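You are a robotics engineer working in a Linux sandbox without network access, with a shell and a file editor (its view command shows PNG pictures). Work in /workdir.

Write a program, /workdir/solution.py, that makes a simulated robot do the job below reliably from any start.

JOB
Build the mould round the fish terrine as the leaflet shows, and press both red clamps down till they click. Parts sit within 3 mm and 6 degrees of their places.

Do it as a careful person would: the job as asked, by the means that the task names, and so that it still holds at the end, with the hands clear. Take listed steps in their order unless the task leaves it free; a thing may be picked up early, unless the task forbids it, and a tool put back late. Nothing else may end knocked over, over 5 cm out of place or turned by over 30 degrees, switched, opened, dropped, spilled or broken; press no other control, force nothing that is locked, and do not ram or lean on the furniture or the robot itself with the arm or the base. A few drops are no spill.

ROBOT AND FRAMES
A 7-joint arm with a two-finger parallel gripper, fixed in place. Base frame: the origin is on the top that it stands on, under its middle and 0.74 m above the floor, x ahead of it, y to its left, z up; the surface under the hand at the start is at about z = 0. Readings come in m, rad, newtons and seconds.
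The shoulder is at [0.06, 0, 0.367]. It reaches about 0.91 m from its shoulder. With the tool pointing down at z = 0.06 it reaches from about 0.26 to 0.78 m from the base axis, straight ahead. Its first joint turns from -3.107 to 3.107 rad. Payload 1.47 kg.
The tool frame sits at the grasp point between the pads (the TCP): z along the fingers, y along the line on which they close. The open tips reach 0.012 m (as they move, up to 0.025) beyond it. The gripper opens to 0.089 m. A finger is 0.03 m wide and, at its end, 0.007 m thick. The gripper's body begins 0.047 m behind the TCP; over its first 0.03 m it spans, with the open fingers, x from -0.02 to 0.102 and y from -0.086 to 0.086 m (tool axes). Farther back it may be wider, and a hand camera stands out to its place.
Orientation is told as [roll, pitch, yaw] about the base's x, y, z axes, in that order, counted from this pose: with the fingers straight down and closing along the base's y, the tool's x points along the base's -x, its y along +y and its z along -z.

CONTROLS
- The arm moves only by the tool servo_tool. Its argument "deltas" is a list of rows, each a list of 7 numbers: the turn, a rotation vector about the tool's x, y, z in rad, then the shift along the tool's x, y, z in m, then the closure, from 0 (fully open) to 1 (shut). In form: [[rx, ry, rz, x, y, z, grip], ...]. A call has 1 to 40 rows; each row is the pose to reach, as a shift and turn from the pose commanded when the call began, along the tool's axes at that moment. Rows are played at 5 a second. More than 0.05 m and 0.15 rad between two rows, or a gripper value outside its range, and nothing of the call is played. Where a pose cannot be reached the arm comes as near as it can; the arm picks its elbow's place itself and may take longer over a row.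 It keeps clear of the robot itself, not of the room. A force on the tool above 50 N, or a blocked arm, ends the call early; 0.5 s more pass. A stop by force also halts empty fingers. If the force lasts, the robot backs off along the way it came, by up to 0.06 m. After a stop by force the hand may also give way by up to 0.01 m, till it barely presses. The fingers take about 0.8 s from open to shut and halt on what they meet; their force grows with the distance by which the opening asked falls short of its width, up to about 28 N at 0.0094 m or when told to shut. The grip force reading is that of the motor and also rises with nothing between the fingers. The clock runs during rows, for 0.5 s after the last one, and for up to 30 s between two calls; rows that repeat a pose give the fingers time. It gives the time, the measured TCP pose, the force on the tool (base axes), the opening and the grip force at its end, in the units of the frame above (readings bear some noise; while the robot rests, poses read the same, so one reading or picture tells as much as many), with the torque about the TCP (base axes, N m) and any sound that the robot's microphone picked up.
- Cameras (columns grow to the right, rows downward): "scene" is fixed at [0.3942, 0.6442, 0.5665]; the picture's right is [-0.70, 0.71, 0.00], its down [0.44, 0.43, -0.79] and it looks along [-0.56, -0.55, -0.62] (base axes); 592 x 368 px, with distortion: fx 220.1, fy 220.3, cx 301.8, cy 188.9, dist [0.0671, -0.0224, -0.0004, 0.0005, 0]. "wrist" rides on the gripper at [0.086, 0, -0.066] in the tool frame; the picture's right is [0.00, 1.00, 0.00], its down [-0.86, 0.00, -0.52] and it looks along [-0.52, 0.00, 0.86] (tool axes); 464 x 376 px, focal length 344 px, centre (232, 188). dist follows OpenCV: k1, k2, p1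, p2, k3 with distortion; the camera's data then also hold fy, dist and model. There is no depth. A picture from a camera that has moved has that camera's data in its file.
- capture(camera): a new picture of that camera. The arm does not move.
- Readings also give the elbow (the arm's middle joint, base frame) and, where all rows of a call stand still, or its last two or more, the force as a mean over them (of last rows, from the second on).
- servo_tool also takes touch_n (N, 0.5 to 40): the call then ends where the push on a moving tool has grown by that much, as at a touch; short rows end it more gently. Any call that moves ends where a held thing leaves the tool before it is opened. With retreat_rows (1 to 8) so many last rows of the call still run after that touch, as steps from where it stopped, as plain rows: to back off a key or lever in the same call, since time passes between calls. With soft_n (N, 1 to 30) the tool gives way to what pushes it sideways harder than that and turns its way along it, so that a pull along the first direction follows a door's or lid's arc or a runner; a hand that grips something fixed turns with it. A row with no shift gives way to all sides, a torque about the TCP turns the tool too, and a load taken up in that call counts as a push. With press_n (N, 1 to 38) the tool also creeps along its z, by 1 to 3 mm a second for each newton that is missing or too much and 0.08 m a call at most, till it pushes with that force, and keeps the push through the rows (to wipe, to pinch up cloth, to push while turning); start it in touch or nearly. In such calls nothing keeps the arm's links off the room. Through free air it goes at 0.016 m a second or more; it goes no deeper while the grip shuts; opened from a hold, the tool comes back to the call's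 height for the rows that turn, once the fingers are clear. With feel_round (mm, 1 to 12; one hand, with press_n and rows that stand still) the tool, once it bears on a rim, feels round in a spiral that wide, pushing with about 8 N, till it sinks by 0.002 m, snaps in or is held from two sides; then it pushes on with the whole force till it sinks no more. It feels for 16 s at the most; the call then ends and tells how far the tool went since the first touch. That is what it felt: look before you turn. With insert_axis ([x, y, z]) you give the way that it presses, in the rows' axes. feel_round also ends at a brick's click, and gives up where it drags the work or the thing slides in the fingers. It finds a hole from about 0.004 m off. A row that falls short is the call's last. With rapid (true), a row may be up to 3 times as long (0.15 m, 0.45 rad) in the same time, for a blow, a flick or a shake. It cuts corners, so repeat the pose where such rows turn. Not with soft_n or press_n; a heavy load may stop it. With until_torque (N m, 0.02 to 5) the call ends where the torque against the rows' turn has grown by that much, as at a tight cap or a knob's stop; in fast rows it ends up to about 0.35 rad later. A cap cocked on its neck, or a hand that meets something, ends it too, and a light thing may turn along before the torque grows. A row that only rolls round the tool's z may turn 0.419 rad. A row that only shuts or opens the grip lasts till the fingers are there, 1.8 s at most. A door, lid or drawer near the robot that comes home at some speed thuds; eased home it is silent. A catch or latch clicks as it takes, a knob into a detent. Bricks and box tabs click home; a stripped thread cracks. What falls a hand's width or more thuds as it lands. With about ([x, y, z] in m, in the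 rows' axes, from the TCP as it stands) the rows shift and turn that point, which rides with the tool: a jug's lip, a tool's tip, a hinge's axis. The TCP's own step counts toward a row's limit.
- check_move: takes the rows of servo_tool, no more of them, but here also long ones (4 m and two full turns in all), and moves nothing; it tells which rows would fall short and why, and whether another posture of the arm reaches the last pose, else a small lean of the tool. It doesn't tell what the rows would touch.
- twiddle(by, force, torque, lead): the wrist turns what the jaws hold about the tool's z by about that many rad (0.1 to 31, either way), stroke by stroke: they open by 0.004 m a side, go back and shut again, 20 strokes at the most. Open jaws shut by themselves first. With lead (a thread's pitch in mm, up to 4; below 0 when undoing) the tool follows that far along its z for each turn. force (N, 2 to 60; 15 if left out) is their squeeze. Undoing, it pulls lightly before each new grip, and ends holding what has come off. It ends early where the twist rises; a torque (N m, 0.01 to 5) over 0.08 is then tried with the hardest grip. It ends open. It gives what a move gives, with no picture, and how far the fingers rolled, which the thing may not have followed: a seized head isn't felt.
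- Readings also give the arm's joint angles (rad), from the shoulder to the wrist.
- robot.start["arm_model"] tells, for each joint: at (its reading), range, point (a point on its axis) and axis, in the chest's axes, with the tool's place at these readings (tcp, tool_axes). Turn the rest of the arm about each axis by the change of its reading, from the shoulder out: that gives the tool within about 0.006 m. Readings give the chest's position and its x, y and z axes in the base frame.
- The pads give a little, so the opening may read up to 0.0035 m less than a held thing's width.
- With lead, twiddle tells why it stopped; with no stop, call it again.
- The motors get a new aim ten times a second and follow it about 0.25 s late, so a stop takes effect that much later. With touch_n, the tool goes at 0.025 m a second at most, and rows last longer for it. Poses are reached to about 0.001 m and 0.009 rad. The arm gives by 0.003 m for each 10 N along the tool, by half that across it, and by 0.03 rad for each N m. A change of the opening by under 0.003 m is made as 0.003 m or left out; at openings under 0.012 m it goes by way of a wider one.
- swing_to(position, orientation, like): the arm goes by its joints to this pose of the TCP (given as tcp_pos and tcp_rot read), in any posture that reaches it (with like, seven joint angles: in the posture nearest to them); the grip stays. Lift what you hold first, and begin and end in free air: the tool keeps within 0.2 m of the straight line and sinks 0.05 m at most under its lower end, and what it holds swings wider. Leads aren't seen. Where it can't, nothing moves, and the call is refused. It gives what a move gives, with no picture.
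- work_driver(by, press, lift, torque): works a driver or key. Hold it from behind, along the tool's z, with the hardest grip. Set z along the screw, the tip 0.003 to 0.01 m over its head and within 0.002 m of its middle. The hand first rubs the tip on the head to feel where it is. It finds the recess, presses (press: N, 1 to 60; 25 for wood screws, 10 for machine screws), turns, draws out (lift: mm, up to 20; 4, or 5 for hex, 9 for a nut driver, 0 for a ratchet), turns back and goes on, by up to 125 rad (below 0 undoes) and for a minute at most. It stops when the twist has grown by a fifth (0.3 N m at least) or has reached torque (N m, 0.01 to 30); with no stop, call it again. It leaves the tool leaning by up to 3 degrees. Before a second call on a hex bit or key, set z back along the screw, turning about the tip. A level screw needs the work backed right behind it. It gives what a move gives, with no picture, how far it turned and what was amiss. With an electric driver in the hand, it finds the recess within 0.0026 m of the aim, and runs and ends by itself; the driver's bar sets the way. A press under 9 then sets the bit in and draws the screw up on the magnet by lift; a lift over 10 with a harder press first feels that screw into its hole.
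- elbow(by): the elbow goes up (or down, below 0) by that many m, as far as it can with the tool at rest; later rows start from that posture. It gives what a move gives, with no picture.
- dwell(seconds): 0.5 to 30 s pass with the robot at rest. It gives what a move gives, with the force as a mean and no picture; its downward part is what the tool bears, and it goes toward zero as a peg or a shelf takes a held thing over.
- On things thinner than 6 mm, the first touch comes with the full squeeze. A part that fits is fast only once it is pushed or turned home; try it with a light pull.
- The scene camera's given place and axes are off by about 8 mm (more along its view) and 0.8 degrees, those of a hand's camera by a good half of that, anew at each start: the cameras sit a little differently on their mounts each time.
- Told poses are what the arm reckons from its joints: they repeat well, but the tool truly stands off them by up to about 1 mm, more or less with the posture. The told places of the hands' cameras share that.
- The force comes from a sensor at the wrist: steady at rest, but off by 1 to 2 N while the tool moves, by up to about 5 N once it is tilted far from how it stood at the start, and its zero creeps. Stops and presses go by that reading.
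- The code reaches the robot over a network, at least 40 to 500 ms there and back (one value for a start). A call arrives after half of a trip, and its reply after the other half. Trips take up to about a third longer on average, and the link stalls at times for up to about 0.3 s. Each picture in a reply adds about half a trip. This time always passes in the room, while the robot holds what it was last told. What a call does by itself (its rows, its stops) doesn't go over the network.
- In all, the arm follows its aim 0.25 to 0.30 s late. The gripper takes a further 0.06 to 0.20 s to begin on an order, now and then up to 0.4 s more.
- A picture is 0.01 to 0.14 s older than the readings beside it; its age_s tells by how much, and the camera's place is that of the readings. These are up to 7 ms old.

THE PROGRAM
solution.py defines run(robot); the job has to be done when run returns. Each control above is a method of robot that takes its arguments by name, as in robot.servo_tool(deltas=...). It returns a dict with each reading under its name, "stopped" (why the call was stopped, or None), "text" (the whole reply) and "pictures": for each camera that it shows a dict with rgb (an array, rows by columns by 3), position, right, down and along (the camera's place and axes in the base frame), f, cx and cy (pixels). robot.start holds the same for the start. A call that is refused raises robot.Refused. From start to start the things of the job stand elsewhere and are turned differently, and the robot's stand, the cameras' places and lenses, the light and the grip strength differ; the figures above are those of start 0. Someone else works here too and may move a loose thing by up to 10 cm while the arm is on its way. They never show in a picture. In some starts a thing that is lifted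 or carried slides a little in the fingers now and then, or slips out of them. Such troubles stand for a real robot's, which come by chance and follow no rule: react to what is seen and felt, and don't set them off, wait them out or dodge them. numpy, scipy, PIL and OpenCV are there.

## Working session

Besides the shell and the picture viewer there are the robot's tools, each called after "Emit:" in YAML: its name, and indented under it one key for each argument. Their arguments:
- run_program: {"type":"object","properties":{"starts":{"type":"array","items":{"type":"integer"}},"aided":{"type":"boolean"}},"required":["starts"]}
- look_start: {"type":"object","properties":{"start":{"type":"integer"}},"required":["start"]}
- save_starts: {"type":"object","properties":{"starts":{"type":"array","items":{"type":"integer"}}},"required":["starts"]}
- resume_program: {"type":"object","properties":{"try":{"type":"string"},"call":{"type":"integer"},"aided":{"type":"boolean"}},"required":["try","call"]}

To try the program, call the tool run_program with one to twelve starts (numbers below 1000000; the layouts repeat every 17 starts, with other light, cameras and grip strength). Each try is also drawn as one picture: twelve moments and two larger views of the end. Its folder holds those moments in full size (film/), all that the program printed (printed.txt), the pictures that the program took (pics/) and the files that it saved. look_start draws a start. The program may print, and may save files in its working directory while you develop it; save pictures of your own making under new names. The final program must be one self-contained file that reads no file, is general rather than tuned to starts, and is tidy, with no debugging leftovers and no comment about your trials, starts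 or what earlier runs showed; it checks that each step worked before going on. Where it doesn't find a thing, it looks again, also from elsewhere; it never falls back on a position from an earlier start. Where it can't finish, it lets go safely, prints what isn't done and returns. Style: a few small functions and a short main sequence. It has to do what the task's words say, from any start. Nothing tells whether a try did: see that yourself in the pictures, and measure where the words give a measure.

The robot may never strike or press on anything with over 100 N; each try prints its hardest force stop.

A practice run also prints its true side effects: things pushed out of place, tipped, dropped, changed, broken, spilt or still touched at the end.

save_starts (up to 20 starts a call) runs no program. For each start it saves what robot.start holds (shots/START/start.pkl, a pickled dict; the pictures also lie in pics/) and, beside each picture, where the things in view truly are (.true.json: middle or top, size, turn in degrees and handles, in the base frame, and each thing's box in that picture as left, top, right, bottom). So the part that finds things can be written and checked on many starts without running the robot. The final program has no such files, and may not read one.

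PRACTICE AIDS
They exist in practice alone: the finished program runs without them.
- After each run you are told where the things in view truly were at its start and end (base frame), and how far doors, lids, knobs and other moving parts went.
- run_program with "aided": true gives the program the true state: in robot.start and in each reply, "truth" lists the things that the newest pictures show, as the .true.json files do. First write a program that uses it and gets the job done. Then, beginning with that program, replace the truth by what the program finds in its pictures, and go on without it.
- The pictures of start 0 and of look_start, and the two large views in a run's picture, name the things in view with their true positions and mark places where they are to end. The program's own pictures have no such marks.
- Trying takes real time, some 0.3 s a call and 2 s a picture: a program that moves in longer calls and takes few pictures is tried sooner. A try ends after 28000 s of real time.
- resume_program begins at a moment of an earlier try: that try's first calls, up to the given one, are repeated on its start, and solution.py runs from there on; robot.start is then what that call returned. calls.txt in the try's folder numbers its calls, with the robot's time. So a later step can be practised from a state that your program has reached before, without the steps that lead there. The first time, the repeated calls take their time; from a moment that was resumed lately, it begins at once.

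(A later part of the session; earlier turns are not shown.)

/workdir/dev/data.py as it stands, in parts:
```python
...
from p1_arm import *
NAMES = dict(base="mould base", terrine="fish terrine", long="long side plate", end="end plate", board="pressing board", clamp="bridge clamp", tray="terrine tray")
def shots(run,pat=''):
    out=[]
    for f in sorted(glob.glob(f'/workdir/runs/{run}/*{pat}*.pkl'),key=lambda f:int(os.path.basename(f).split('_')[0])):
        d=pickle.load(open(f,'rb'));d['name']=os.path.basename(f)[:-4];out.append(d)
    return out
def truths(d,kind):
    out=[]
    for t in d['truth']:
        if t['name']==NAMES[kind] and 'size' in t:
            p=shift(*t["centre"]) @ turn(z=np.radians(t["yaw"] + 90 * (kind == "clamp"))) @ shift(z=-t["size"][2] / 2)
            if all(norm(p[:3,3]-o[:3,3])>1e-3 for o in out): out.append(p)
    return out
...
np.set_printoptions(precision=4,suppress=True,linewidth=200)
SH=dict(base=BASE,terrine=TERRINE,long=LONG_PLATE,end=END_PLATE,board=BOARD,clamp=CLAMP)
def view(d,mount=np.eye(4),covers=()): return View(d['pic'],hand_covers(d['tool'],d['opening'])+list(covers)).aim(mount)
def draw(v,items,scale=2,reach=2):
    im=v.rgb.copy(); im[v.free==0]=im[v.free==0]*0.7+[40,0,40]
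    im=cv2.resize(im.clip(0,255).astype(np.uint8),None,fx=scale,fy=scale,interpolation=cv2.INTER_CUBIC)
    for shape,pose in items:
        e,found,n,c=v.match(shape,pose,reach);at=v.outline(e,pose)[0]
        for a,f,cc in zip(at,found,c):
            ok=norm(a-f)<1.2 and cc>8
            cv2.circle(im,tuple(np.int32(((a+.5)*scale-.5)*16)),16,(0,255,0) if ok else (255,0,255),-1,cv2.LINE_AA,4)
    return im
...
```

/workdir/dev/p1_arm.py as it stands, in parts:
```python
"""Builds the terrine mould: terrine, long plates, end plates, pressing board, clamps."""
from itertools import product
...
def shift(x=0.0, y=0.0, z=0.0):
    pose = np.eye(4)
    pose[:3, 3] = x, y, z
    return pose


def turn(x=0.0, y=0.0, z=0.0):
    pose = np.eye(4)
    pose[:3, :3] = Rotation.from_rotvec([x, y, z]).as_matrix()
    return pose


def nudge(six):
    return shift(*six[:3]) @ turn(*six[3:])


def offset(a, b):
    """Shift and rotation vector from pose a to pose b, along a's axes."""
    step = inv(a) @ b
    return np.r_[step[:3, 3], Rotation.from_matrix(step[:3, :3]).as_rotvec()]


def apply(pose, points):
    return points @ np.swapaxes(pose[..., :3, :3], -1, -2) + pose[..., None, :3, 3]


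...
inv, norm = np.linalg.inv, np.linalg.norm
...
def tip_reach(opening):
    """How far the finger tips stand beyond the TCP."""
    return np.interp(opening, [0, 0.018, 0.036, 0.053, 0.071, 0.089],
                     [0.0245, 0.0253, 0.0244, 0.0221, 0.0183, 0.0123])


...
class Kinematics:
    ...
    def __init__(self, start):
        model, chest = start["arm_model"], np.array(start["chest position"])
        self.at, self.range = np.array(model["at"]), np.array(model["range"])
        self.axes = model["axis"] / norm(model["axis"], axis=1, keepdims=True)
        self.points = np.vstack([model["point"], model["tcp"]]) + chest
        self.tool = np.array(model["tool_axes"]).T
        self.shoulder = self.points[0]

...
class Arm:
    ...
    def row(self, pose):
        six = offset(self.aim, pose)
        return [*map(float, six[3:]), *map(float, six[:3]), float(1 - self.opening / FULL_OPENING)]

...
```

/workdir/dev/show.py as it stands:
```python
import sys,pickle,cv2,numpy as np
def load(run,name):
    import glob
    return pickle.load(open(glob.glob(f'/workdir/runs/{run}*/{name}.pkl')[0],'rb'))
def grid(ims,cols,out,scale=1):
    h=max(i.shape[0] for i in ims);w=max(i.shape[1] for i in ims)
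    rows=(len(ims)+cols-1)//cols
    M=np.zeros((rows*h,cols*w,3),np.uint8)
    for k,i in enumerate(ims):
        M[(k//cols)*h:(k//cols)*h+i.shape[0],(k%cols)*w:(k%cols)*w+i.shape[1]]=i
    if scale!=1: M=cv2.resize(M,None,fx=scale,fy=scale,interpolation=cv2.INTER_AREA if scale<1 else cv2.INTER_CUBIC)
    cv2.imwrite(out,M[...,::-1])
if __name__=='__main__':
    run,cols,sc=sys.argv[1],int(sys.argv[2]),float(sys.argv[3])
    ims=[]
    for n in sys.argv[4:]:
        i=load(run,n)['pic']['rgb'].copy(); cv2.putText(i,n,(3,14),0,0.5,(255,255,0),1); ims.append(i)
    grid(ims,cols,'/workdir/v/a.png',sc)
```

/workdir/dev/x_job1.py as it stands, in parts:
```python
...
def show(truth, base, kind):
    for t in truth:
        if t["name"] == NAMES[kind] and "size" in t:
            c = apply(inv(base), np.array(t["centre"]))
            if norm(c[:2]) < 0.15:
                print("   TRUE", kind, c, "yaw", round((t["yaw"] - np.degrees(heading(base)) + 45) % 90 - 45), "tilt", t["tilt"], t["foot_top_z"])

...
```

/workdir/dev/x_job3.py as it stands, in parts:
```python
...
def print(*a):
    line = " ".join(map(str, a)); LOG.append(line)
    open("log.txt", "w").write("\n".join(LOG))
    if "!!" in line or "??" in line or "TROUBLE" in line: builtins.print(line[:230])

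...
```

View /workdir/v/a.png

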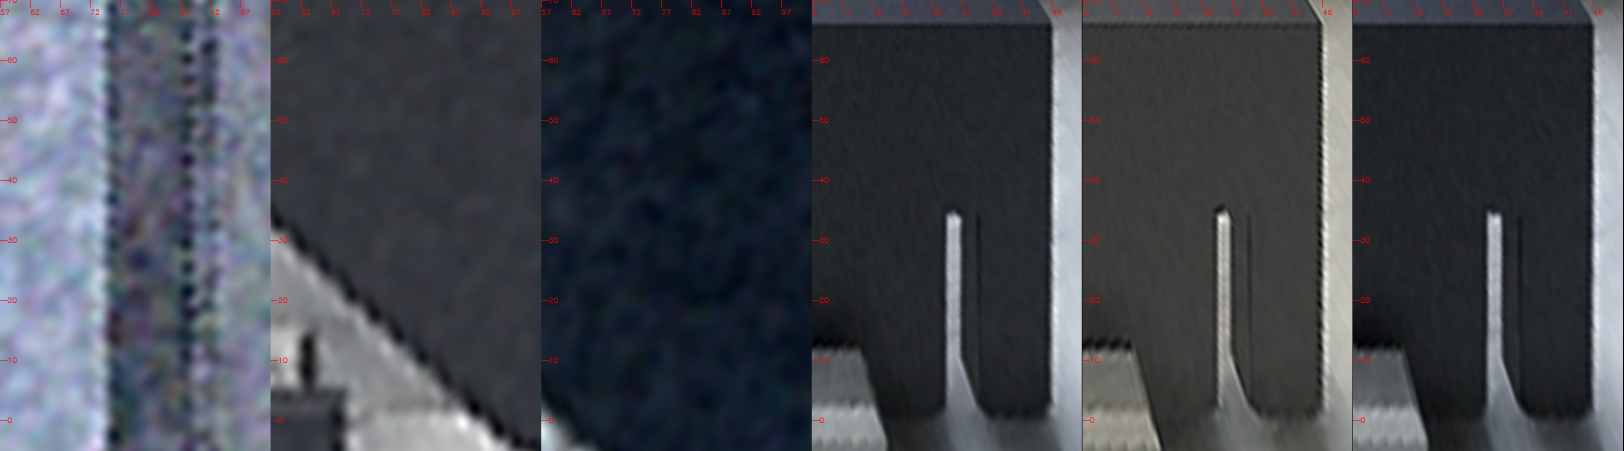

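```bash
cd /workdir/dev; cat > p2_eye.py <<'E'


# ---------------------------------------------------------------- what things look like

# Hue (OpenCV's 0 to 180), its tolerance, and the ranges of saturation and value.
COLOURS = dict(green=(40, 14, (55, 255), (35, 255)), wood=(16, 7, (55, 255), (45, 255)),
               red=(0, 7, (85, 255), (40, 255)), blue=(107, 10, (65, 255), (35, 255)),
               black=(0, 90, (0, 110), (0, 115)), steel=(0, 90, (0, 60), (70, 255)))
AXES = np.eye(3)


def box_edges(middle, size, radius=0.0):
    """Rows of (point, direction, normal, normal, radius) along the rounded edges of a box."""
    half, rows = np.array(size) / 2 - radius, []
    for along, s, t in product(range(3), (-1, 1), (-1, 1)):
        a, b = s * AXES[(along + 1) % 3], t * AXES[(along + 2) % 3]
        count = round(1.4 * np.sqrt(half[along] / 0.0005))
        rows += [np.r_[middle + (a + b + AXES[along] * ((2 * k + 1) / count - 1)) * half,
                       AXES[along], a, b, radius] for k in range(count)]
    return rows


def ring_edges(middle, radius, count=12):
    """The same rows round the top rim of an upright cylinder."""
    outward = [np.array([np.cos(a), np.sin(a), 0]) for a in np.arange(count) * 2 * np.pi / count]
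    return [np.r_[middle + radius * out, np.cross(AXES[2], out), AXES[2], out, 0] for out in outward]


def spaced(half, count=1):
    """Even steps from -half to half, the middle one first."""
    return sorted(np.linspace(-half, half, 2 * count + 1), key=abs)


def spots(colour, xs, ys, zs):
    return [(colour, point) for point in product(xs, ys, zs)]


def table_round(length, width):
    return (spots("blue", spaced(0.45 * length, 2), (-width / 2 - 0.011, width / 2 + 0.011), [0.012])
            + spots("blue", (-length / 2 - 0.011, length / 2 + 0.011), spaced(0.4 * width), [0.012]))


class Shape:
    """A thing as boxes, edges and coloured spots: x along it, z up, the origin under its middle."""

    def __init__(self, name, boxes, paint, sharp=lambda x, y, z: True, rings=()):
        self.name, self.boxes = name, boxes
        self.edges = np.array([row for box in boxes for row in box_edges(*box) if sharp(*abs(row[:3]))]
                              + [row for ring in rings for row in ring_edges(*ring)])
        self.colours = np.array([list(COLOURS).index(colour) for colour, _ in paint])
        self.spots = np.array([point for _, point in paint], float)
        self.half = np.max([np.add(np.abs(box[0]), np.divide(box[1], 2)) for box in boxes], axis=0)

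    def covers(self, pose):
        return [(pose @ shift(*box[0]), np.array(box[1])) for box in self.boxes]


def plate(name, length, colour, slot_x, mouth_z):
    ear = length / 2 - slot_x - 0.0027
    pieces = (0, 2 * slot_x - 0.0054), ((length - ear) / 2, ear), ((ear - length) / 2, ear)
    return Shape(name, [((x, 0, 0.033), (size, 0.004, 0.066)) for x, size in pieces],
                 spots(colour, spaced(0.4 * length, 2), [0], (0.05, 0.036, 0.062)),
                 lambda x, y, z: z > 0.008 and (abs(x - slot_x) > 0.003 or abs(z - mouth_z) < 0.032))


def rack(name, length, width):
    return Shape(name, [((0, 0, 0.006), (length, width, 0.012), 0.0015)],
                 spots("steel", spaced(0.44 * length), (-0.44 * width, 0.44 * width), [0.004])
                 + table_round(length, width),
                 lambda x, y, z: z > 0.01 and (x < 0.43 * length or y < 0.43 * width))


SLAB, PLINTH = ((0, 0, 0.008), (0.219, 0.129, 0.0156), 0.001), ((0, 0, 0.0215), (0.1608, 0.0553, 0.01), 0.0005)
BASE = Shape("mould base", [SLAB, PLINTH], spots("steel", spaced(0.1, 2), spaced(0.055), [0.016])
             + table_round(0.22, 0.13), lambda x, y, z: z > 0.0255 or 0.0145 < z < 0.015,
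             [(socket, 0.0085) for socket in product((-0.05, 0.05), (-0.052, 0.052), [0.032])])
TRAY, DRAINER = rack("tray", 0.25, 0.27), rack("drainer", 0.25, 0.23)
TERRINE = Shape("terrine", [((0, 0, 0.025), (0.157, 0.053, 0.05), 0.003)],
                spots("green", spaced(0.07, 3), spaced(0.018), [0.05]))
LONG_PLATE = plate("long plate", 0.194, "steel", 0.084, 0.066)
END_PLATE = plate("end plate", 0.092, "black", 0.031, 0)
BOARD = Shape("pressing board", [((0, 0, 0.005), (0.16, 0.055, 0.01), 0.001),
                                 ((0, 0, 0.023), (0.024, 0.024, 0.026), 0.012)],
              spots("wood", spaced(0.072, 3), (-0.02, 0.02), [0.01]), lambda x, y, z: z < 0.01)
CLAMP = Shape("clamp", [((0, 0, 0.086), (0.122, 0.014, 0.014), 0.002)]
              + [((x, 0, 0.04), (0.006, 0.006, 0.08), 0.003) for x in (-0.052, 0.052)],
              spots("red", spaced(0.054, 4), [0], [0.088]))


def finger_covers(tool, opening):
    """Boxes round the two fingers."""
    tip = tip_reach(opening)
    return [(tool @ shift(0, sign * (opening + thick) / 2, (end - 0.03) / 2), np.array([wide, thick, end + 0.03]))
            for wide, thick, end in ((0.032, 0.009, tip + 0.001), (0.036, 0.02, tip - 0.022), (0.04, 0.043, tip - 0.036))
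            for sign in (-1, 1)]


# ---------------------------------------------------------------- finding things in pictures

RANDOM = np.random.default_rng(0)


class View:
    """A picture of the hand camera, with its colours and its distances to edges by direction."""

    def __init__(self, picture, fingers):
        self.fingers, self.told = fingers, shift(*picture["position"])
        self.told[:3, :3] = Rotation.from_matrix(
            np.column_stack([picture["right"], picture["down"], picture["along"]])).as_matrix()
        self.focus, self.middle = picture["f"], np.array([picture["cx"], picture["cy"]]) - 0.5
        self.rgb = picture["rgb"].astype(np.float32)
        smooth = cv2.GaussianBlur(picture["rgb"], (0, 0), 0.9)
        h, s, v = cv2.split(cv2.cvtColor(smooth, cv2.COLOR_RGB2HSV).astype(int))
        self.colours = np.array([(abs((h - hue + 90) % 180 - 90) <= width) & (s >= s0) & (s <= s1)
                                 & (v >= v0) & (v <= v1) for hue, width, (s0, s1), (v0, v1) in COLOURS.values()])
        dx, dy = (cv2.Sobel(smooth, cv2.CV_32F, *d) for d in ((1, 0), (0, 1)))
        across = 0.5 * np.arctan2((2 * dx * dy).sum(2), (dx * dx - dy * dy).sum(2))
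        edges = cv2.Canny(smooth, 18, 36, L2gradient=True) > 0
        self.distance = np.array([cv2.distanceTransform(
            np.uint8(~(edges & (abs(np.cos(across - a)) < 0.3))), cv2.DIST_L2, 3) for a in np.arange(12) * np.pi / 12])

    def set_up(self, mount, covers=()):
        """Takes up the camera's true place on its mount, and how deep it sees past the covers."""
        self.camera = self.told @ mount
        height, width = self.rgb.shape[:2]
        rays = np.array([*(np.mgrid[0.5:height:2, 0.5:width:2][::-1] - self.middle[:, None, None]) / self.focus])
        rays = np.float32([*rays, np.ones_like(rays[0])])
        depth = np.full(rays.shape[1:], 9.0)
        for pose, size in [*self.fingers, *covers]:
            local = inv(pose) @ self.camera
            ends = (np.outer((-0.5, 0.5), size) - local[:3, 3])[..., None, None] / (np.tensordot(local[:3, :3], rays, 1) + 1e-9)
            enter, leave = ends.min(0).max(0), ends.max(0).min(0)
            depth = np.where((enter > 0) & (enter < leave), np.minimum(depth, enter + 0.005), depth)
        self.depth = cv2.resize(cv2.erode(depth, np.ones((3, 3))), (width, height), interpolation=cv2.INTER_NEAREST)
        self.depth[:3] = self.depth[-3:] = self.depth[:, :3] = self.depth[:, -3:] = 0
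        return self

    def pixels(self, points):
        return points[..., :2] / np.maximum(points[..., 2:], 0.01) * self.focus + self.middle

    def sees(self, points):
        """The nearest row and column of points in the camera's frame, and whether they show."""
        pixels = self.pixels(points)
        u, v = (np.clip(pixels[..., k] + 0.5, 0, self.depth.shape[1 - k] - 1).astype(int) for k in (0, 1))
        return v, u, (points[..., 2] > 0.01) & (points[..., 2] < self.depth[v, u])

    def outline(self, edges, poses):
        """Edges at these poses: points in the camera's frame, directions in the picture, which face it."""
        local = (inv(self.camera) @ poses).astype(np.float32)
        point, along, a, b, radius = np.split(edges.astype(np.float32), (3, 6, 9, 12), 1)
        sight = -local[..., None, :3, 3] @ local[..., :3, :3] - point
        front_a, front_b = (np.einsum("...k,...k", sight, normal)[..., None] for normal in (a, b))
        bulge = (a * abs(front_b) + b * abs(front_a)) / (np.hypot(front_a, front_b) + 1e-9)
        point, along = apply(local, point + radius * bulge), along @ np.swapaxes(local[..., :3, :3], -1, -2)
        facing = (front_a * front_b < 0) | ((front_a > 0) & (radius < 0.0015))
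        return point, along[..., :2] * point[..., 2:] - point[..., :2] * along[..., 2:], facing[..., 0]

    def match(self, shape, pose, reach):
        """The shape's edges that show, where the picture has each, its normal and its contrast."""
        points, along, shows = self.outline(shape.edges, pose)
        shows &= self.sees(points)[2]
        at, along = self.pixels(points[shows]), along[shows] / norm(along[shows], axis=1, keepdims=True)
        normal, steps = along[:, ::-1] * (1, -1), np.arange(-reach - 1, reach + 1.1, 0.25)
        if not len(at):
            return shape.edges[shows], at, normal, at[:, 0]
        line = at[:, None] + steps[:, None] * normal[:, None]
        profile = sum(cv2.remap(self.rgb, np.float32(line + k * along[:, None]), None, cv2.INTER_CUBIC,
                                borderMode=cv2.BORDER_REPLICATE) for k in (-2, -1, 0, 1, 2)) / 5
        slope, steps = norm(profile[:, 6:] - profile[:, :-6], axis=2), steps[4:-4]
        left, mid, right = slope[:, :-2], slope[:, 1:-1], slope[:, 2:]
        peaks = np.sqrt(mid) * (mid > left) * (mid >= right)
        best = np.arange(len(at)), (peaks * np.exp(-0.5 * (steps / reach) ** 2)).argmax(1)
        fine = 0.125 * (left - right)[best] / np.minimum((left - 2 * mid + right)[best], -1e-6)
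        found = at + (steps[best[1]] + fine.clip(-0.25, 0.25))[:, None] * normal
        return shape.edges[shows], found, normal, peaks[best] ** 2


def rate(views, shape, poses, blur):
    """How well each pose fits the views (0 to 1), with edges up to blur metres off."""
    edges = shape.edges[np.linspace(0, len(shape.edges) - 1, int(np.clip(0.4 / blur, 50, 150))).astype(int)]
    hits, edge_count, painted, spot_count = 0, 0.1 * len(edges), 0, 0.1 * len(shape.spots)
    for view in views:
        points, along, facing = view.outline(edges, poses)
        v, u, shows = view.sees(points)
        direction = np.rint(np.arctan2(along[..., 1], along[..., 0]) * 12 / np.pi).astype(int) % 12
        reach = 1.5 + blur * view.focus / np.maximum(points[..., 2], 0.1)
        hits = hits + (np.maximum(0, 1 - view.distance[direction, v, u] / reach) * (facing & shows)).sum(1)
        edge_count = edge_count + (facing & shows).sum(1)
        v, u, shows = view.sees(apply(inv(view.camera) @ poses, shape.spots))
        painted, spot_count = painted + (view.colours[shape.colours, v, u] & shows).sum(1), spot_count + shows.sum(1)
    return hits / edge_count * (painted / spot_count) ** 2


def scatter(poses, spread, count):
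    """Poses at random within the spread (three shifts, three turns) of the given ones."""
    six = RANDOM.uniform(-1, 1, (count, 6)) * spread
    nudges = np.tile(np.eye(4), (count, 1, 1))
    nudges[:, :3, 3], nudges[:, :3, :3] = six[:, :3], Rotation.from_rotvec(six[:, 3:]).as_matrix()
    return poses[np.arange(count) % len(poses)] @ nudges


def guesses(views, shape, middle, radius):
    """Upright poses round a point, wherever the pictures show the shape's colours."""
    steps = np.arange(-radius, radius, 0.008)
    places = np.array([shift(x, y) for x in steps for y in steps if np.hypot(x, y) < radius]) @ shift(*middle)
    found = []
    for angle in np.arange(18) * np.pi / 18:
        poses, painted, seen = places @ turn(z=angle), 0, 0
        for view in views:
            v, u, shows = view.sees(apply(inv(view.camera) @ poses, shape.spots[::2]))
            painted, seen = painted + (view.colours[shape.colours[::2], v, u] & shows).sum(1), seen + shows.sum(1)
        found.append(poses[painted > 0.6 * seen + 1])
    return np.concatenate(found)


def search(views, shape, poses, spread):
    """Narrows many poses down to the few that fit the views best."""
    for scale, keep in ((1, 200), (0.6, 60), (0.35, 20), (0.2, 8), (0.1, 3)):
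        ratings = np.concatenate([rate(views, shape, poses[k:k + 1000], 0.008 * scale)
                                  for k in range(0, len(poses), 1000)])
        order = np.argsort(-ratings)
        cells = np.unique(np.rint(poses[order, :3, 3] / (0.008 * scale)), axis=0, return_index=True)[1]
        best = poses[order[np.sort(cells)[:keep]]]
        poses = np.concatenate([best, scatter(best, np.multiply(spread, scale), 800 + 10 * keep)])
    return best


def refine(views, shape, pose, give, play=(0,) * 6):
    """Fits the shape's edges to the views, as far as give lets its pose and play the camera's mount.

    Gives the pose and the change of the mount.
    """
    give = np.r_[give, play]
    x, free = np.zeros(12), np.flatnonzero(give)

    def seen_as(view, y):
        return view.camera @ inv(view.camera @ nudge(y[6:])) @ pose @ nudge(y[:6])

    def misses(y, found):
        return np.concatenate([((view.pixels(view.outline(edges, seen_as(view, y))[0]) - at) * normal).sum(1)
                               for view, (edges, at, normal, _) in zip(views, found)])

    for reach in (6, 4, 3, 2, 2):
        found = [view.match(shape, seen_as(view, x), reach) for view in views]
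        contrast, miss = np.concatenate([f[3] for f in found]), misses(x, found)
        slopes = np.array([(misses(x + 5e-4 * np.eye(12)[k], found) - miss) / 5e-4 * give[k] for k in free]).T
        for _ in range(4):
            weight = (contrast > 8) * np.minimum(1, contrast / 40) / (1 + (4 * miss / reach) ** 2) / 2
            step = -np.linalg.solve(slopes.T * weight @ slopes + np.eye(len(free)),
                                    slopes.T @ (weight * miss) + x[free] / give[free])
            x[free] += step * give[free]
            miss = miss + slopes @ step
    return pose @ nudge(x[:6]), nudge(x[6:])


def fit(views, shape, poses, give):
    """The best of these poses once refined, and its rating."""
    poses = np.array([refine(views, shape, pose, give)[0] for pose in poses])
    ratings = rate(views, shape, poses, 0.001)
    return poses[ratings.argmax()], ratings.max()
E
python - <<'E'
s=open('data.py').read()
s=s.replace('tray="terrine tray")','tray="terrine tray",drainer="plate drainer")')
s=s.replace("clamp=CLAMP)","clamp=CLAMP,tray=TRAY,drainer=DRAINER)")
s=s.replace("View(d['pic'],hand_covers(d['tool'],d['opening'])+list(covers)).aim(mount)","View(d['pic'],finger_covers(d['tool'],d['opening'])).set_up(mount,covers)")
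s=s.replace("im[v.free==0]=im[v.free==0]*0.7+[40,0,40]","im[v.depth<5]=im[v.depth<5]*0.85+[25,0,25]")
s=s.replace("at=v.outline(e,pose)[0]","at=v.pixels(v.outline(e,pose)[0])")
s+='''
def err(T,P):
    o=offset(T,P)
    if abs(o[5])>1.6 or norm(o[3:])>1.6:o=offset(T,P@turn(z=np.pi))
    return o
'''
open('data.py','w').write(s)
E
cat > t3.py <<'E'
from data import *
import time
from multiprocessing import Pool
M=pickle.load(open('mounts.pkl','rb'))
FL=np.array((.006,.006,0,0,0,.1))
def one(r):
    m,B=M[r];out=[r]
    ds=shots(r,'scan');vs=[view(d) for d in ds];t=time.time()
    g=guesses(vs,BASE,np.r_[ds[0]['tool'][:2,3],0],0.5)
    P,sc=fit(vs,BASE,search(vs,BASE,g,FL),FL)
    out.append(f'base {len(g)} {sc:.2f} {norm(err(B,P)[:2])*1e3:.1f} {time.time()-t:.0f}s')
    ds=shots(r,'round');vs=[view(d,m) for d in ds]
    for kind in ('terrine','tray','drainer','board','clamp'):
        Ts=[]
        for d in ds+shots(r,'scan'):
            for T in truths(d,kind):
                if all(norm(T[:3,3]-o[:3,3])>.02 for o in Ts):Ts.append(T)
        g=guesses(vs,SH[kind],np.r_[B[:2,3],0.004*(kind not in('tray','drainer'))],0.45);s=kind
        for k in range(3 if len(Ts)>1 else 2):
            if not len(g):break
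            P,sc=fit(vs,SH[kind],search(vs,SH[kind],g,FL),FL)
            e=min(norm(err(T,P)[:2]) for T in Ts) if Ts else 9
            s+=f' {sc:.2f}/{e*1e3:.0f}'
            g=g[norm((inv(P)@g)[:,:2,3]/(SH[kind].half[:2]+0.025),np.inf,axis=1)>1]
        out.append(s)
    return ' | '.join(out)+f' {time.time()-t:.0f}s'
with Pool(2) as p:
    for o in p.imap(one,list(M)):print(o)
E
OMP_NUM_THREADS=1 python t3.py
```

```text
015_start3 | base 8761 0.46 7.0 4s | terrine 0.56/1 0.14/110 | tray 0.24/511 0.25/1 | drainer 0.61/0 0.24/209 | board 0.66/1 0.12/71 | clamp 0.40/4 0.37/3 20s
015_start6 | base 8565 0.30 6.5 3s | terrine 0.59/1 | tray 0.37/2 0.28/531 | drainer 0.62/3 0.21/225 | board 0.66/2 0.15/74 | clamp 0.40/2 0.41/2 17s
015_start11 | base 8356 0.36 5.1 4s | terrine 0.55/0 0.04/52 | tray 0.42/1 0.31/550 | drainer 0.62/2 0.30/285 | board 0.66/0 0.10/69 | clamp 0.37/3 0.35/2 16s
016_start0 | base 8195 0.34 9.5 3s | terrine 0.57/2 | tray 0.42/4 0.33/528 | drainer 0.65/3 0.29/279 | board 0.64/3 0.09/70 | clamp 0.46/3 0.41/3 0.08/76 18s
016_start1 | base 8514 0.37 9.4 2s | terrine 0.63/1 | tray 0.48/2 0.35/501 | drainer 0.59/9000 0.24/9000 | board 0.66/1 0.09/73 | clamp 0.42/4 0.38/5 14s
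016_start2 | base 10265 0.39 5.2 2s | terrine 0.58/1 | tray 0.49/2 0.34/531 | drainer 0.54/9000 0.30/9000 | board 0.64/1 0.05/65 | clamp 0.41/2 0.36/3 14s
016_start4 | base 12129 0.42 5.4 2s | terrine 0.54/2 | tray 0.31/1 0.32/490 | drainer 0.70/1 0.30/193 | board 0.65/0 0.02/603 | clamp 0.42/2 0.39/3 14s
016_start5 | base 7891 0.34 5.4 2s | terrine 0.57/1 | tray 0.37/2 0.23/492 | drainer 0.67/1 0.28/304 | board 0.66/0 0.09/68 | clamp 0.45/3 0.39/3 0.07/97 14s
016_start7 | base 8520 0.52 4.5 2s | terrine 0.48/2 | tray 0.35/3 0.23/501 | drainer 0.59/3 0.25/199 | board 0.63/1 0.17/73 | clamp 0.38/2 0.36/2 16s
016_start9 | base 6831 0.42 9.6 3s | terrine 0.61/1 | tray 0.50/3 0.38/494 | drainer 0.68/9000 0.27/9000 | board 0.67/2 0.03/63 | clamp 0.39/2 0.38/3 19s
016_start10 | base 5438 0.47 6.0 4s | terrine 0.60/2 | tray 0.58/9000 0.38/9000 | drainer 0.61/4 0.24/320 | board 0.63/2 0.09/70 | clamp 0.40/3 0.34/3 18s
016_start12 | base 7011 0.33 10.2 2s | terrine 0.56/3 | tray 0.39/2 0.32/518 | drainer 0.64/9000 0.27/9000 | board 0.69/1 | clamp 0.42/2 0.36/3 14s
016_start13 | base 10103 0.38 0.7 2s | terrine 0.53/2 | tray 0.37/2 0.25/508 | drainer 0.66/2 0.27/307 | board 0.62/0 0.01/282 | clamp 0.37/5 0.31/4 13s
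016_start14 | base 7603 0.46 3.9 2s | terrine 0.54/3 | tray 0.44/3 0.30/530 | drainer 0.61/9000 0.21/9000 | board 0.65/2 0.14/66 | clamp 0.35/2 0.33/1 14s
016_start15 | base 7305 0.43 1.9 3s | terrine 0.51/1 | tray 0.40/9000 0.29/9000 | drainer 0.66/4 0.23/211 | board 0.67/1 0.04/64 | clamp 0.38/3 0.34/4 12s
```

```bash
cd /workdir/dev; cat > t5.py <<'E'
from data import *
import time
from multiprocessing import Pool
M=pickle.load(open('mounts.pkl','rb'))
FL=np.array((.006,.006,.008,.06,.06,.1))
def one(r):
    m,B=M[r];out=[]
    ds=shots(r)
    for i,d in enumerate(ds):
        if not d['name'].endswith('_low'):continue
        kind=d['name'].split('_')[1]
        vs=[view(x,m) for x in ds[i-1:i+1]]
        Ts=truths(d,kind)
        if not Ts: continue
        T=min(Ts,key=lambda T:norm(T[:2,3]-d['tool'][:2,3]))
        g=guesses(vs,SH[kind],T[:3,3]+[.01,.005,0],0.03)
        if not len(g): out.append((kind,r,d['name'],0,np.ones(6)));continue
        P,sc=fit(vs,SH[kind],search(vs,SH[kind],g,FL),(.005,.005,.002,.03,.03,.05))
        out.append((kind,r,d['name'],sc,err(T,P),rate(vs[1:],SH[kind],P[None],0.001)[0]))
    return out
with Pool(2) as p: R=sum(p.map(one,list(M)[::2]),[])
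for kind in ('terrine','long','end','board','clamp'):
    X=[x for x in R if x[0]==kind];E=np.array([x[4] for x in X]);S=np.array([x[3] for x in X])
    print(kind,len(X),'score',S.min().round(2),np.median(S).round(2),'mean',np.median(E,0),'max',abs(E).max(0))
    for x in X:
        if norm(x[4][:3])>0.003: print('   ',x[1:])
E
time OMP_NUM_THREADS=1 python t5.py
```

```text
terrine 8 score 0.56 0.66 mean [-0.     -0.0007 -0.0009 -0.0143 -0.0031 -0.0002] max [0.0015 0.002  0.0017 0.0217 0.0142 0.0087]
long 15 score 0.46 0.61 mean [-0.0009 -0.0005 -0.0003 -0.0056  0.0085 -0.0024] max [0.006  0.003  0.0039 0.0369 0.0478 0.013 ]
    ('016_start1', '21_long_low', np.float64(0.5728135453004947), array([-0.004 , -0.0019,  0.0032, -0.0118,  0.0478, -0.0052]), np.float64(0.52029032270346))
    ('016_start4', '21_long_low', np.float64(0.5832135100133803), array([ 0.006 , -0.0011, -0.0039, -0.0088,  0.0445,  0.0055]), np.float64(0.5149355604628886))
    ('016_start7', '21_long_low', np.float64(0.5993380053752749), array([-0.0036, -0.0005,  0.0018, -0.0088,  0.0049, -0.0056]), np.float64(0.5033392494116502))
    ('016_start13', '23_long_low', np.float64(0.4649371039583922), array([ 0.0043, -0.003 , -0.0029, -0.0369,  0.0402,  0.013 ]), np.float64(0.4248175672838776))
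    ('016_start13', '29_long_low', np.float64(0.6119160455034375), array([ 0.0027,  0.0021,  0.0009,  0.0319, -0.0093,  0.011 ]), np.float64(0.5195306154564652))
    ('016_start15', '21_long_low', np.float64(0.6107832931184822), array([-0.0031, -0.0002,  0.0013, -0.0251,  0.0189, -0.0064]), np.float64(0.5182419360024226))
end 13 score 0.57 0.67 mean [ 0.001  -0.0008 -0.0008  0.0007 -0.0056 -0.002 ] max [0.0067 0.0014 0.0081 0.0168 0.0485 0.0082]
    ('016_start7', '39_end_low', np.float64(0.6755205770669322), array([ 0.0016,  0.0009, -0.0081,  0.0025, -0.0059, -0.0045]), np.float64(0.547123112954384))
    ('016_start10', '33_end_low', np.float64(0.6980367094706501), array([ 0.0019,  0.0005, -0.0049,  0.0018, -0.0066, -0.002 ]), np.float64(0.5872644758331963))
    ('016_start13', '35_end_low', np.float64(0.6357193050831443), array([ 0.0036, -0.0009, -0.0041, -0.0051, -0.0372,  0.0072]), np.float64(0.5308542172770854))
    ('016_start13', '41_end_low', np.float64(0.6739472065078561), array([ 0.0041, -0.0014, -0.0049, -0.0061, -0.0485,  0.0072]), np.float64(0.5812170619029907))
    ('016_start15', '33_end_low', np.float64(0.6689208513687229), array([ 0.0067, -0.0009, -0.008 , -0.0168, -0.0051, -0.0082]), np.float64(0.5664998168732175))
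board 7 score 0.0 0.06 mean [ 0.0005 -0.0003  0.0031  0.0511  0.023  -0.0081] max [1. 1. 1. 1. 1. 1.]
    ('015_start3', '47_board_low', 0, array([1., 1., 1., 1., 1., 1.]))
    ('015_start11', '45_board_low', np.float64(0.265734964487504), array([ 0.0005,  0.0008,  0.0031,  0.0683,  0.0077, -0.0081]), np.float64(0.06803627419499889))
    ('016_start1', '45_board_low', 0, array([1., 1., 1., 1., 1., 1.]))
    ('016_start10', '45_board_low', np.float64(0.03261382391828273), array([-0.0023, -0.0324,  0.0077, -0.0171,  0.0836, -0.1208]), np.float64(0.04962773309693978))
    ('016_start13', '47_board_low', np.float64(0.059544915048520254), array([ 0.0001, -0.0313,  0.0004,  0.0511,  0.0208, -0.0038]), np.float64(0.11259233496561498))
clamp 10 score 0.4 0.45 mean [ 0.0001 -0.003  -0.0035 -0.0802 -0.0058 -0.003 ] max [0.0082 0.0069 0.0056 0.0949 0.0917 0.0134]
    ('015_start3', '53_clamp_low', np.float64(0.4191019496892823), array([-0.0028, -0.0069, -0.0037, -0.0926,  0.0309,  0.0072]), np.float64(0.3624779987597925))
    ('015_start3', '59_clamp_low', np.float64(0.45568705899342066), array([ 0.0082, -0.0017, -0.0046, -0.0777, -0.0917, -0.004 ]), np.float64(0.3811924341515295))
    ('015_start11', '51_clamp_low', np.float64(0.45325882187628846), array([-0.0003, -0.0052, -0.0013, -0.0841,  0.0013, -0.0028]), np.float64(0.3645163221683274))
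    ('015_start11', '57_clamp_low', np.float64(0.4749380664908009), array([ 0.0017, -0.0028,  0.0001, -0.0634, -0.0233, -0.0082]), np.float64(0.3950711715319925))
    ('016_start1', '59_clamp_low', np.float64(0.4464464378317616), array([ 0.0005, -0.0029, -0.0034, -0.0747, -0.0189, -0.0033]), np.float64(0.3772041313794909))
    ('016_start7', '51_clamp_low', np.float64(0.400597095194612), array([-0.0032, -0.0051, -0.0056, -0.0847,  0.0114, -0.0017]), np.float64(0.36348355155783685))
    ('016_start7', '57_clamp_low', np.float64(0.4364701067058769), array([-0.0032, -0.0047, -0.004 , -0.0828,  0.0166, -0.004 ]), np.float64(0.36845194078345594))
    ('016_start13', '53_clamp_low', np.float64(0.49228221290686425), array([-0.0034, -0.0032, -0.0039, -0.0949,  0.0223,  0.0134]), np.float64(0.4414524257018874))
real	0m15.563s
user	0m28.556s
sys	0m0.837s
```

```bash
cd /workdir/dev; python - <<'E'
from data import *
M=pickle.load(open('mounts.pkl','rb'))
ims=[]
for r in ('015_start3','016_start1','016_start10'):
  for n in ('board_hover','board_low','board_near'):
    m,B=M[r];d=shots(r,n)[-1];v=view(d,m);T=truths(d,'board')[0]
    P=refine([v],BOARD,T,(.003,.003,0,0,0,.03))[0]
    hsv=cv2.cvtColor(d['pic']['rgb'],cv2.COLOR_RGB2HSV)
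    vv,u,f=v.sees(apply(inv(v.camera)@P,BOARD.spots));print(r,n,np.percentile(hsv[vv,u][f],[10,50,90],axis=0).T.astype(int).tolist(),f.sum(),rate([v],BOARD,P[None],0.001))
    ims.append(draw(v,[(BOARD,P)],1))
grid(ims,3,'../v/a.png',0.9)
E
```

```text
015_start3 board_hover [[0, 15, 179], [105, 128, 164], [155, 177, 198]] 14 [0.0723]
015_start3 board_low [[0, 1, 14], [102, 144, 175], [131, 151, 184]] 12 [0.049]
015_start3 board_near [[14, 16, 16], [99, 120, 131], [129, 163, 194]] 10 [0.4634]
016_start1 board_hover [[15, 16, 17], [106, 117, 133], [115, 130, 150]] 14 [0.5555]
016_start1 board_low [[15, 17, 17], [106, 115, 132], [85, 93, 135]] 12 [0.4481]
016_start1 board_near [[15, 16, 17], [127, 134, 141], [97, 124, 134]] 10 [0.4317]
016_start10 board_hover [[2, 8, 14], [95, 129, 157], [122, 135, 154]] 14 [0.0714]
016_start10 board_low [[0, 13, 161], [89, 148, 175], [113, 125, 140]] 12 [0.0287]Traceback (most recent call last):
  File "<stdin>", line 6, in <module>
IndexError: list index out of range
```

View /workdir/v/a.png

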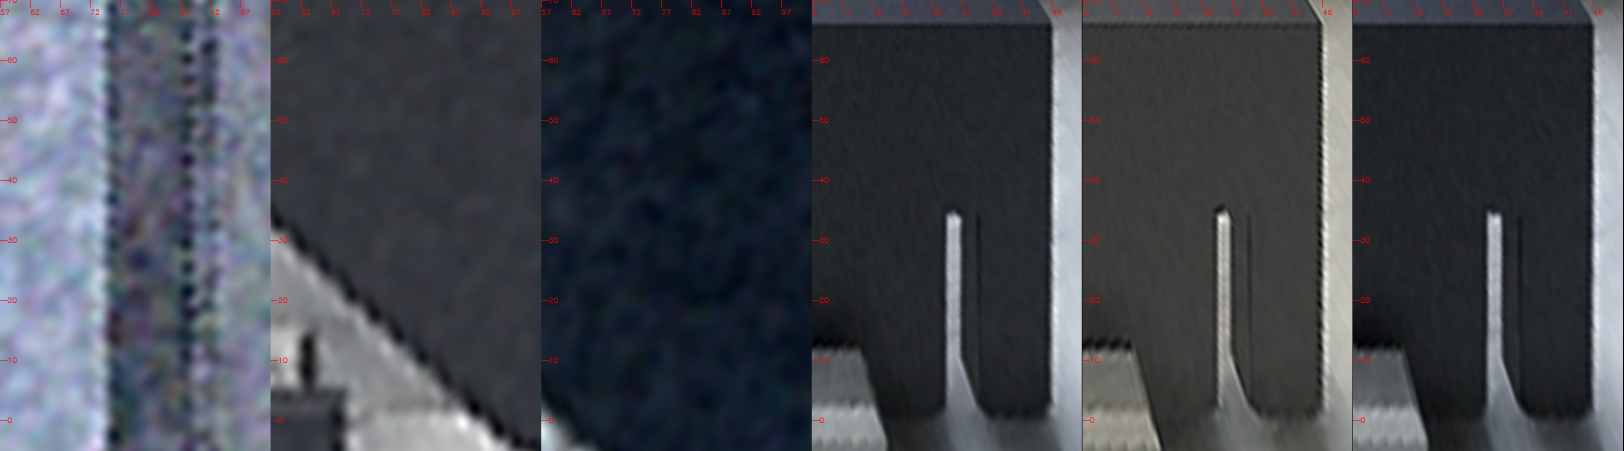

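```bash
cd /workdir/dev; python - <<'E'
s=open('p2_eye.py').read()
a=s.index('BASE = Shape(');b=s.index('TRAY, DRAINER')
s=s[:a]+'''SOCKETS = [(socket, 0.0085) for socket in product((-0.05, 0.05), (-0.052, 0.052), [0.032])]
BASE_PAINT = spots("steel", spaced(0.1, 2), spaced(0.055), [0.016]) + table_round(0.22, 0.13)
BARE_BASE = Shape("mould base", [SLAB, PLINTH], BASE_PAINT, lambda x, y, z: z > 0.0255 or 0.0145 < z < 0.015, SOCKETS)
BASE = Shape("mould base", [SLAB], BASE_PAINT, lambda x, y, z: z > 0.0145, SOCKETS)
'''+s[b:]
open('p2_eye.py','w').write(s)
E
cat > t6.py <<'E'
from data import *
from multiprocessing import Pool
M=pickle.load(open('mounts.pkl','rb'))
SL=dict(terrine=(.008,.001,.03,.01,.4,.01),board=(.002,.005,.008,.1,.02,.15),clamp=(.006,.003,.008,.05,.1,.01),long=(0.002,.001,.008,.01,.05,.01),end=(0.002,.001,.008,.01,.05,.01))
def one(r):
    m,B=M[r];out=[]
    for d in shots(r):
        if not d['name'].endswith(('_over','_near')):continue
        kind,tag=d['name'].split('_')[1:]
        cov=[c for k in SL for T in truths(d,k) for c in SH[k].covers(T)]
        v=view(d,m,cov)
        P,sc=fit([v],BASE,[B],(.002,.002,0,0,0,.01))
        n=len(v.match(BASE,P,2)[0])
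        Ts=truths(d,kind);e,s2=np.zeros(6),0;im=None
        if Ts:
            T=min(Ts,key=lambda T:norm(T[:3,3]-d['tool'][:3,3]))
            v2=view(d,m)
            H,s2=fit([v2],SH[kind],[T,*search([v2],SH[kind],scatter(T[None],SL[kind],2000),np.array(SL[kind])/3)],np.array(SL[kind])/2);e=err(T,H)
            if r=='016_start2' and tag=='near': im=draw(v2,[(SH[kind],H)],1)//2+draw(v,[(BASE,P)],1)//2
        out.append((kind,tag,r,sc,n,offset(B,P)[[0,1,5]],s2,e,im))
    return out
with Pool(2) as p: R=sum(p.map(one,list(M)[1::2]),[])
for kind in SL:
  for tag in ('over','near'):
    X=[x for x in R if x[:2]==(kind,tag)];f=lambda k:np.array([x[k] for x in X])
    print(kind,tag,len(X),'base',f(3).min().round(2),np.median(f(3)).round(2),'n',f(4).min(),np.median(f(4)),'rms',(f(5)**2).mean(0)**.5,'max',abs(f(5)).max(0))
    print('      hand',f(6).min().round(2),np.median(f(6)).round(2),np.median(f(7),0),abs(f(7)).max(0))
grid([x[8] for x in R if x[8] is not None],4,'../v/a.png',0.85)
E
time OMP_NUM_THREADS=1 python t6.py
```

```text
terrine over 7 base 0.0 0.0 n 0 1.0 rms [0.0001 0.0003 0.0006] max [0.0002 0.0006 0.0015]
      hand 0.11 0.46 [ 0.0004  0.0002 -0.0016 -0.0011 -0.0031 -0.0004] [0.0039 0.0005 0.009  0.0055 0.0549 0.0084]
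terrine near 7 base 0.16 0.28 n 25 38.0 rms [0.0006 0.0003 0.0005] max [0.0014 0.0004 0.0011]
      hand 0.12 0.44 [ 0.0033  0.0003 -0.0014 -0.0022 -0.0119  0.002 ] [0.0091 0.0008 0.0095 0.0073 0.2367 0.0114]
board over 7 base 0.36 0.38 n 51 51.0 rms [0.0002 0.0002 0.0023] max [0.0004 0.0003 0.0058]
      hand 0.36 0.55 [ 0.001   0.0005  0.0016  0.0078 -0.0021  0.0013] [0.0017 0.001  0.0018 0.0165 0.0157 0.0117]
board near 7 base 0.29 0.37 n 50 51.0 rms [0.0002 0.0002 0.0028] max [0.0005 0.0005 0.0069]
      hand 0.39 0.56 [ 0.0008  0.0009  0.0019  0.0053 -0.0029  0.0004] [0.0018 0.0061 0.0023 0.0275 0.0145 0.0112]
clamp over 14 base 0.05 0.44 n 7 58.0 rms [0.0003 0.0002 0.0011] max [0.0008 0.0005 0.0027]
      hand 0.18 0.34 [ 0.0004 -0.0018 -0.0028 -0.0276 -0.0128 -0.0017] [0.0031 0.0046 0.0062 0.0335 0.054  0.0081]
clamp near 14 base 0.07 0.31 n 12 48.5 rms [0.0002 0.0003 0.0006] max [0.0006 0.0008 0.0015]
      hand 0.18 0.33 [-0.     -0.0014 -0.0022 -0.023  -0.0031 -0.0016] [0.0062 0.0029 0.0044 0.0319 0.0665 0.0124]
long over 14 base 0.35 0.44 n 52 80.5 rms [0.0003 0.0002 0.0007] max [0.0006 0.0003 0.0014]
      hand 0.22 0.35 [0.001  0.0003 0.0004 0.003  0.006  0.0019] [0.0027 0.0011 0.011  0.0105 0.0612 0.0082]
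long near 14 base 0.32 0.38 n 47 71.0 rms [0.0004 0.0002 0.0008] max [0.0011 0.0004 0.0014]
      hand 0.2 0.35 [ 0.0008  0.0001 -0.0007  0.0032  0.0142  0.0014] [0.0021 0.001  0.0113 0.0116 0.046  0.0102]
end over 14 base 0.06 0.42 n 11 58.0 rms [0.0004 0.0003 0.001 ] max [0.0012 0.0006 0.0025]
      hand 0.48 0.55 [ 0.0011  0.0004 -0.0015  0.0004 -0.003  -0.0025] [0.0019 0.0013 0.0077 0.0105 0.0412 0.0142]
end near 14 base 0.07 0.39 n 17 50.0 rms [0.0002 0.0004 0.0015] max [0.0006 0.0008 0.0042]
      hand 0.46 0.54 [ 0.0009  0.0003 -0.0004  0.0008 -0.0036 -0.0024] [0.0026 0.0011 0.004  0.0062 0.0439 0.0134]
real	0m24.138s
user	0m43.275s
sys	0m0.823s
```

View /workdir/v/a.png

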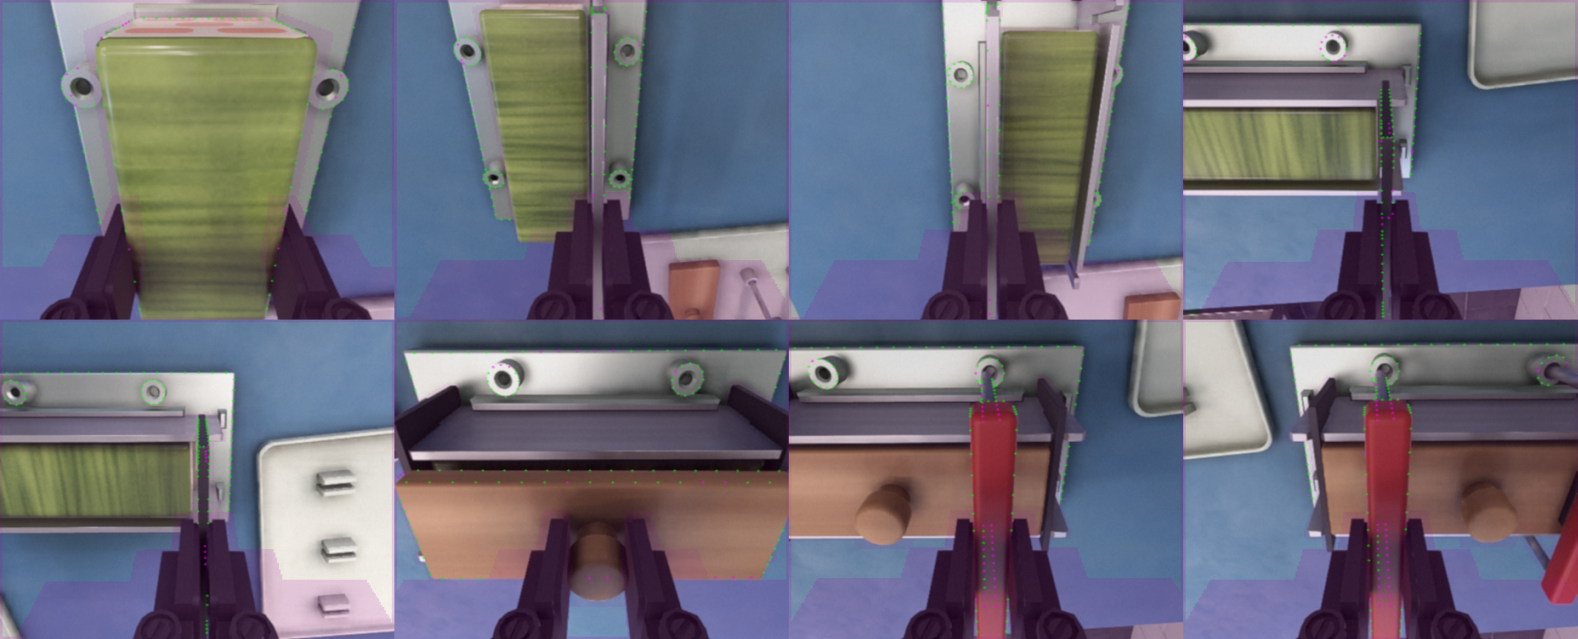

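```bash
cd /workdir/dev; python - <<'E'
from data import *
M=pickle.load(open('mounts.pkl','rb'))
ims=[]
for r in ('016_start2','016_start7','016_start13'):
    m,B=M[r]
    d=shots(r,'clamp_over')[0];v=view(d,m);T=min(truths(d,'clamp'),key=lambda T:norm(T[:3,3]-d['tool'][:3,3]))
    ims.append(draw(v,[(CLAMP,T)],3)[:600,456:936])
for r in ('016_start2','016_start7','016_start13'):
    m,B=M[r]
    d=shots(r,'terrine_near')[0];v=view(d,m);T=truths(d,'terrine')[0]
    ims.append(draw(v,[(TERRINE,T)],2)[:600,100:580])
grid(ims,3,'../v/a.png',0.9)
E
```

```text
(no output)
```

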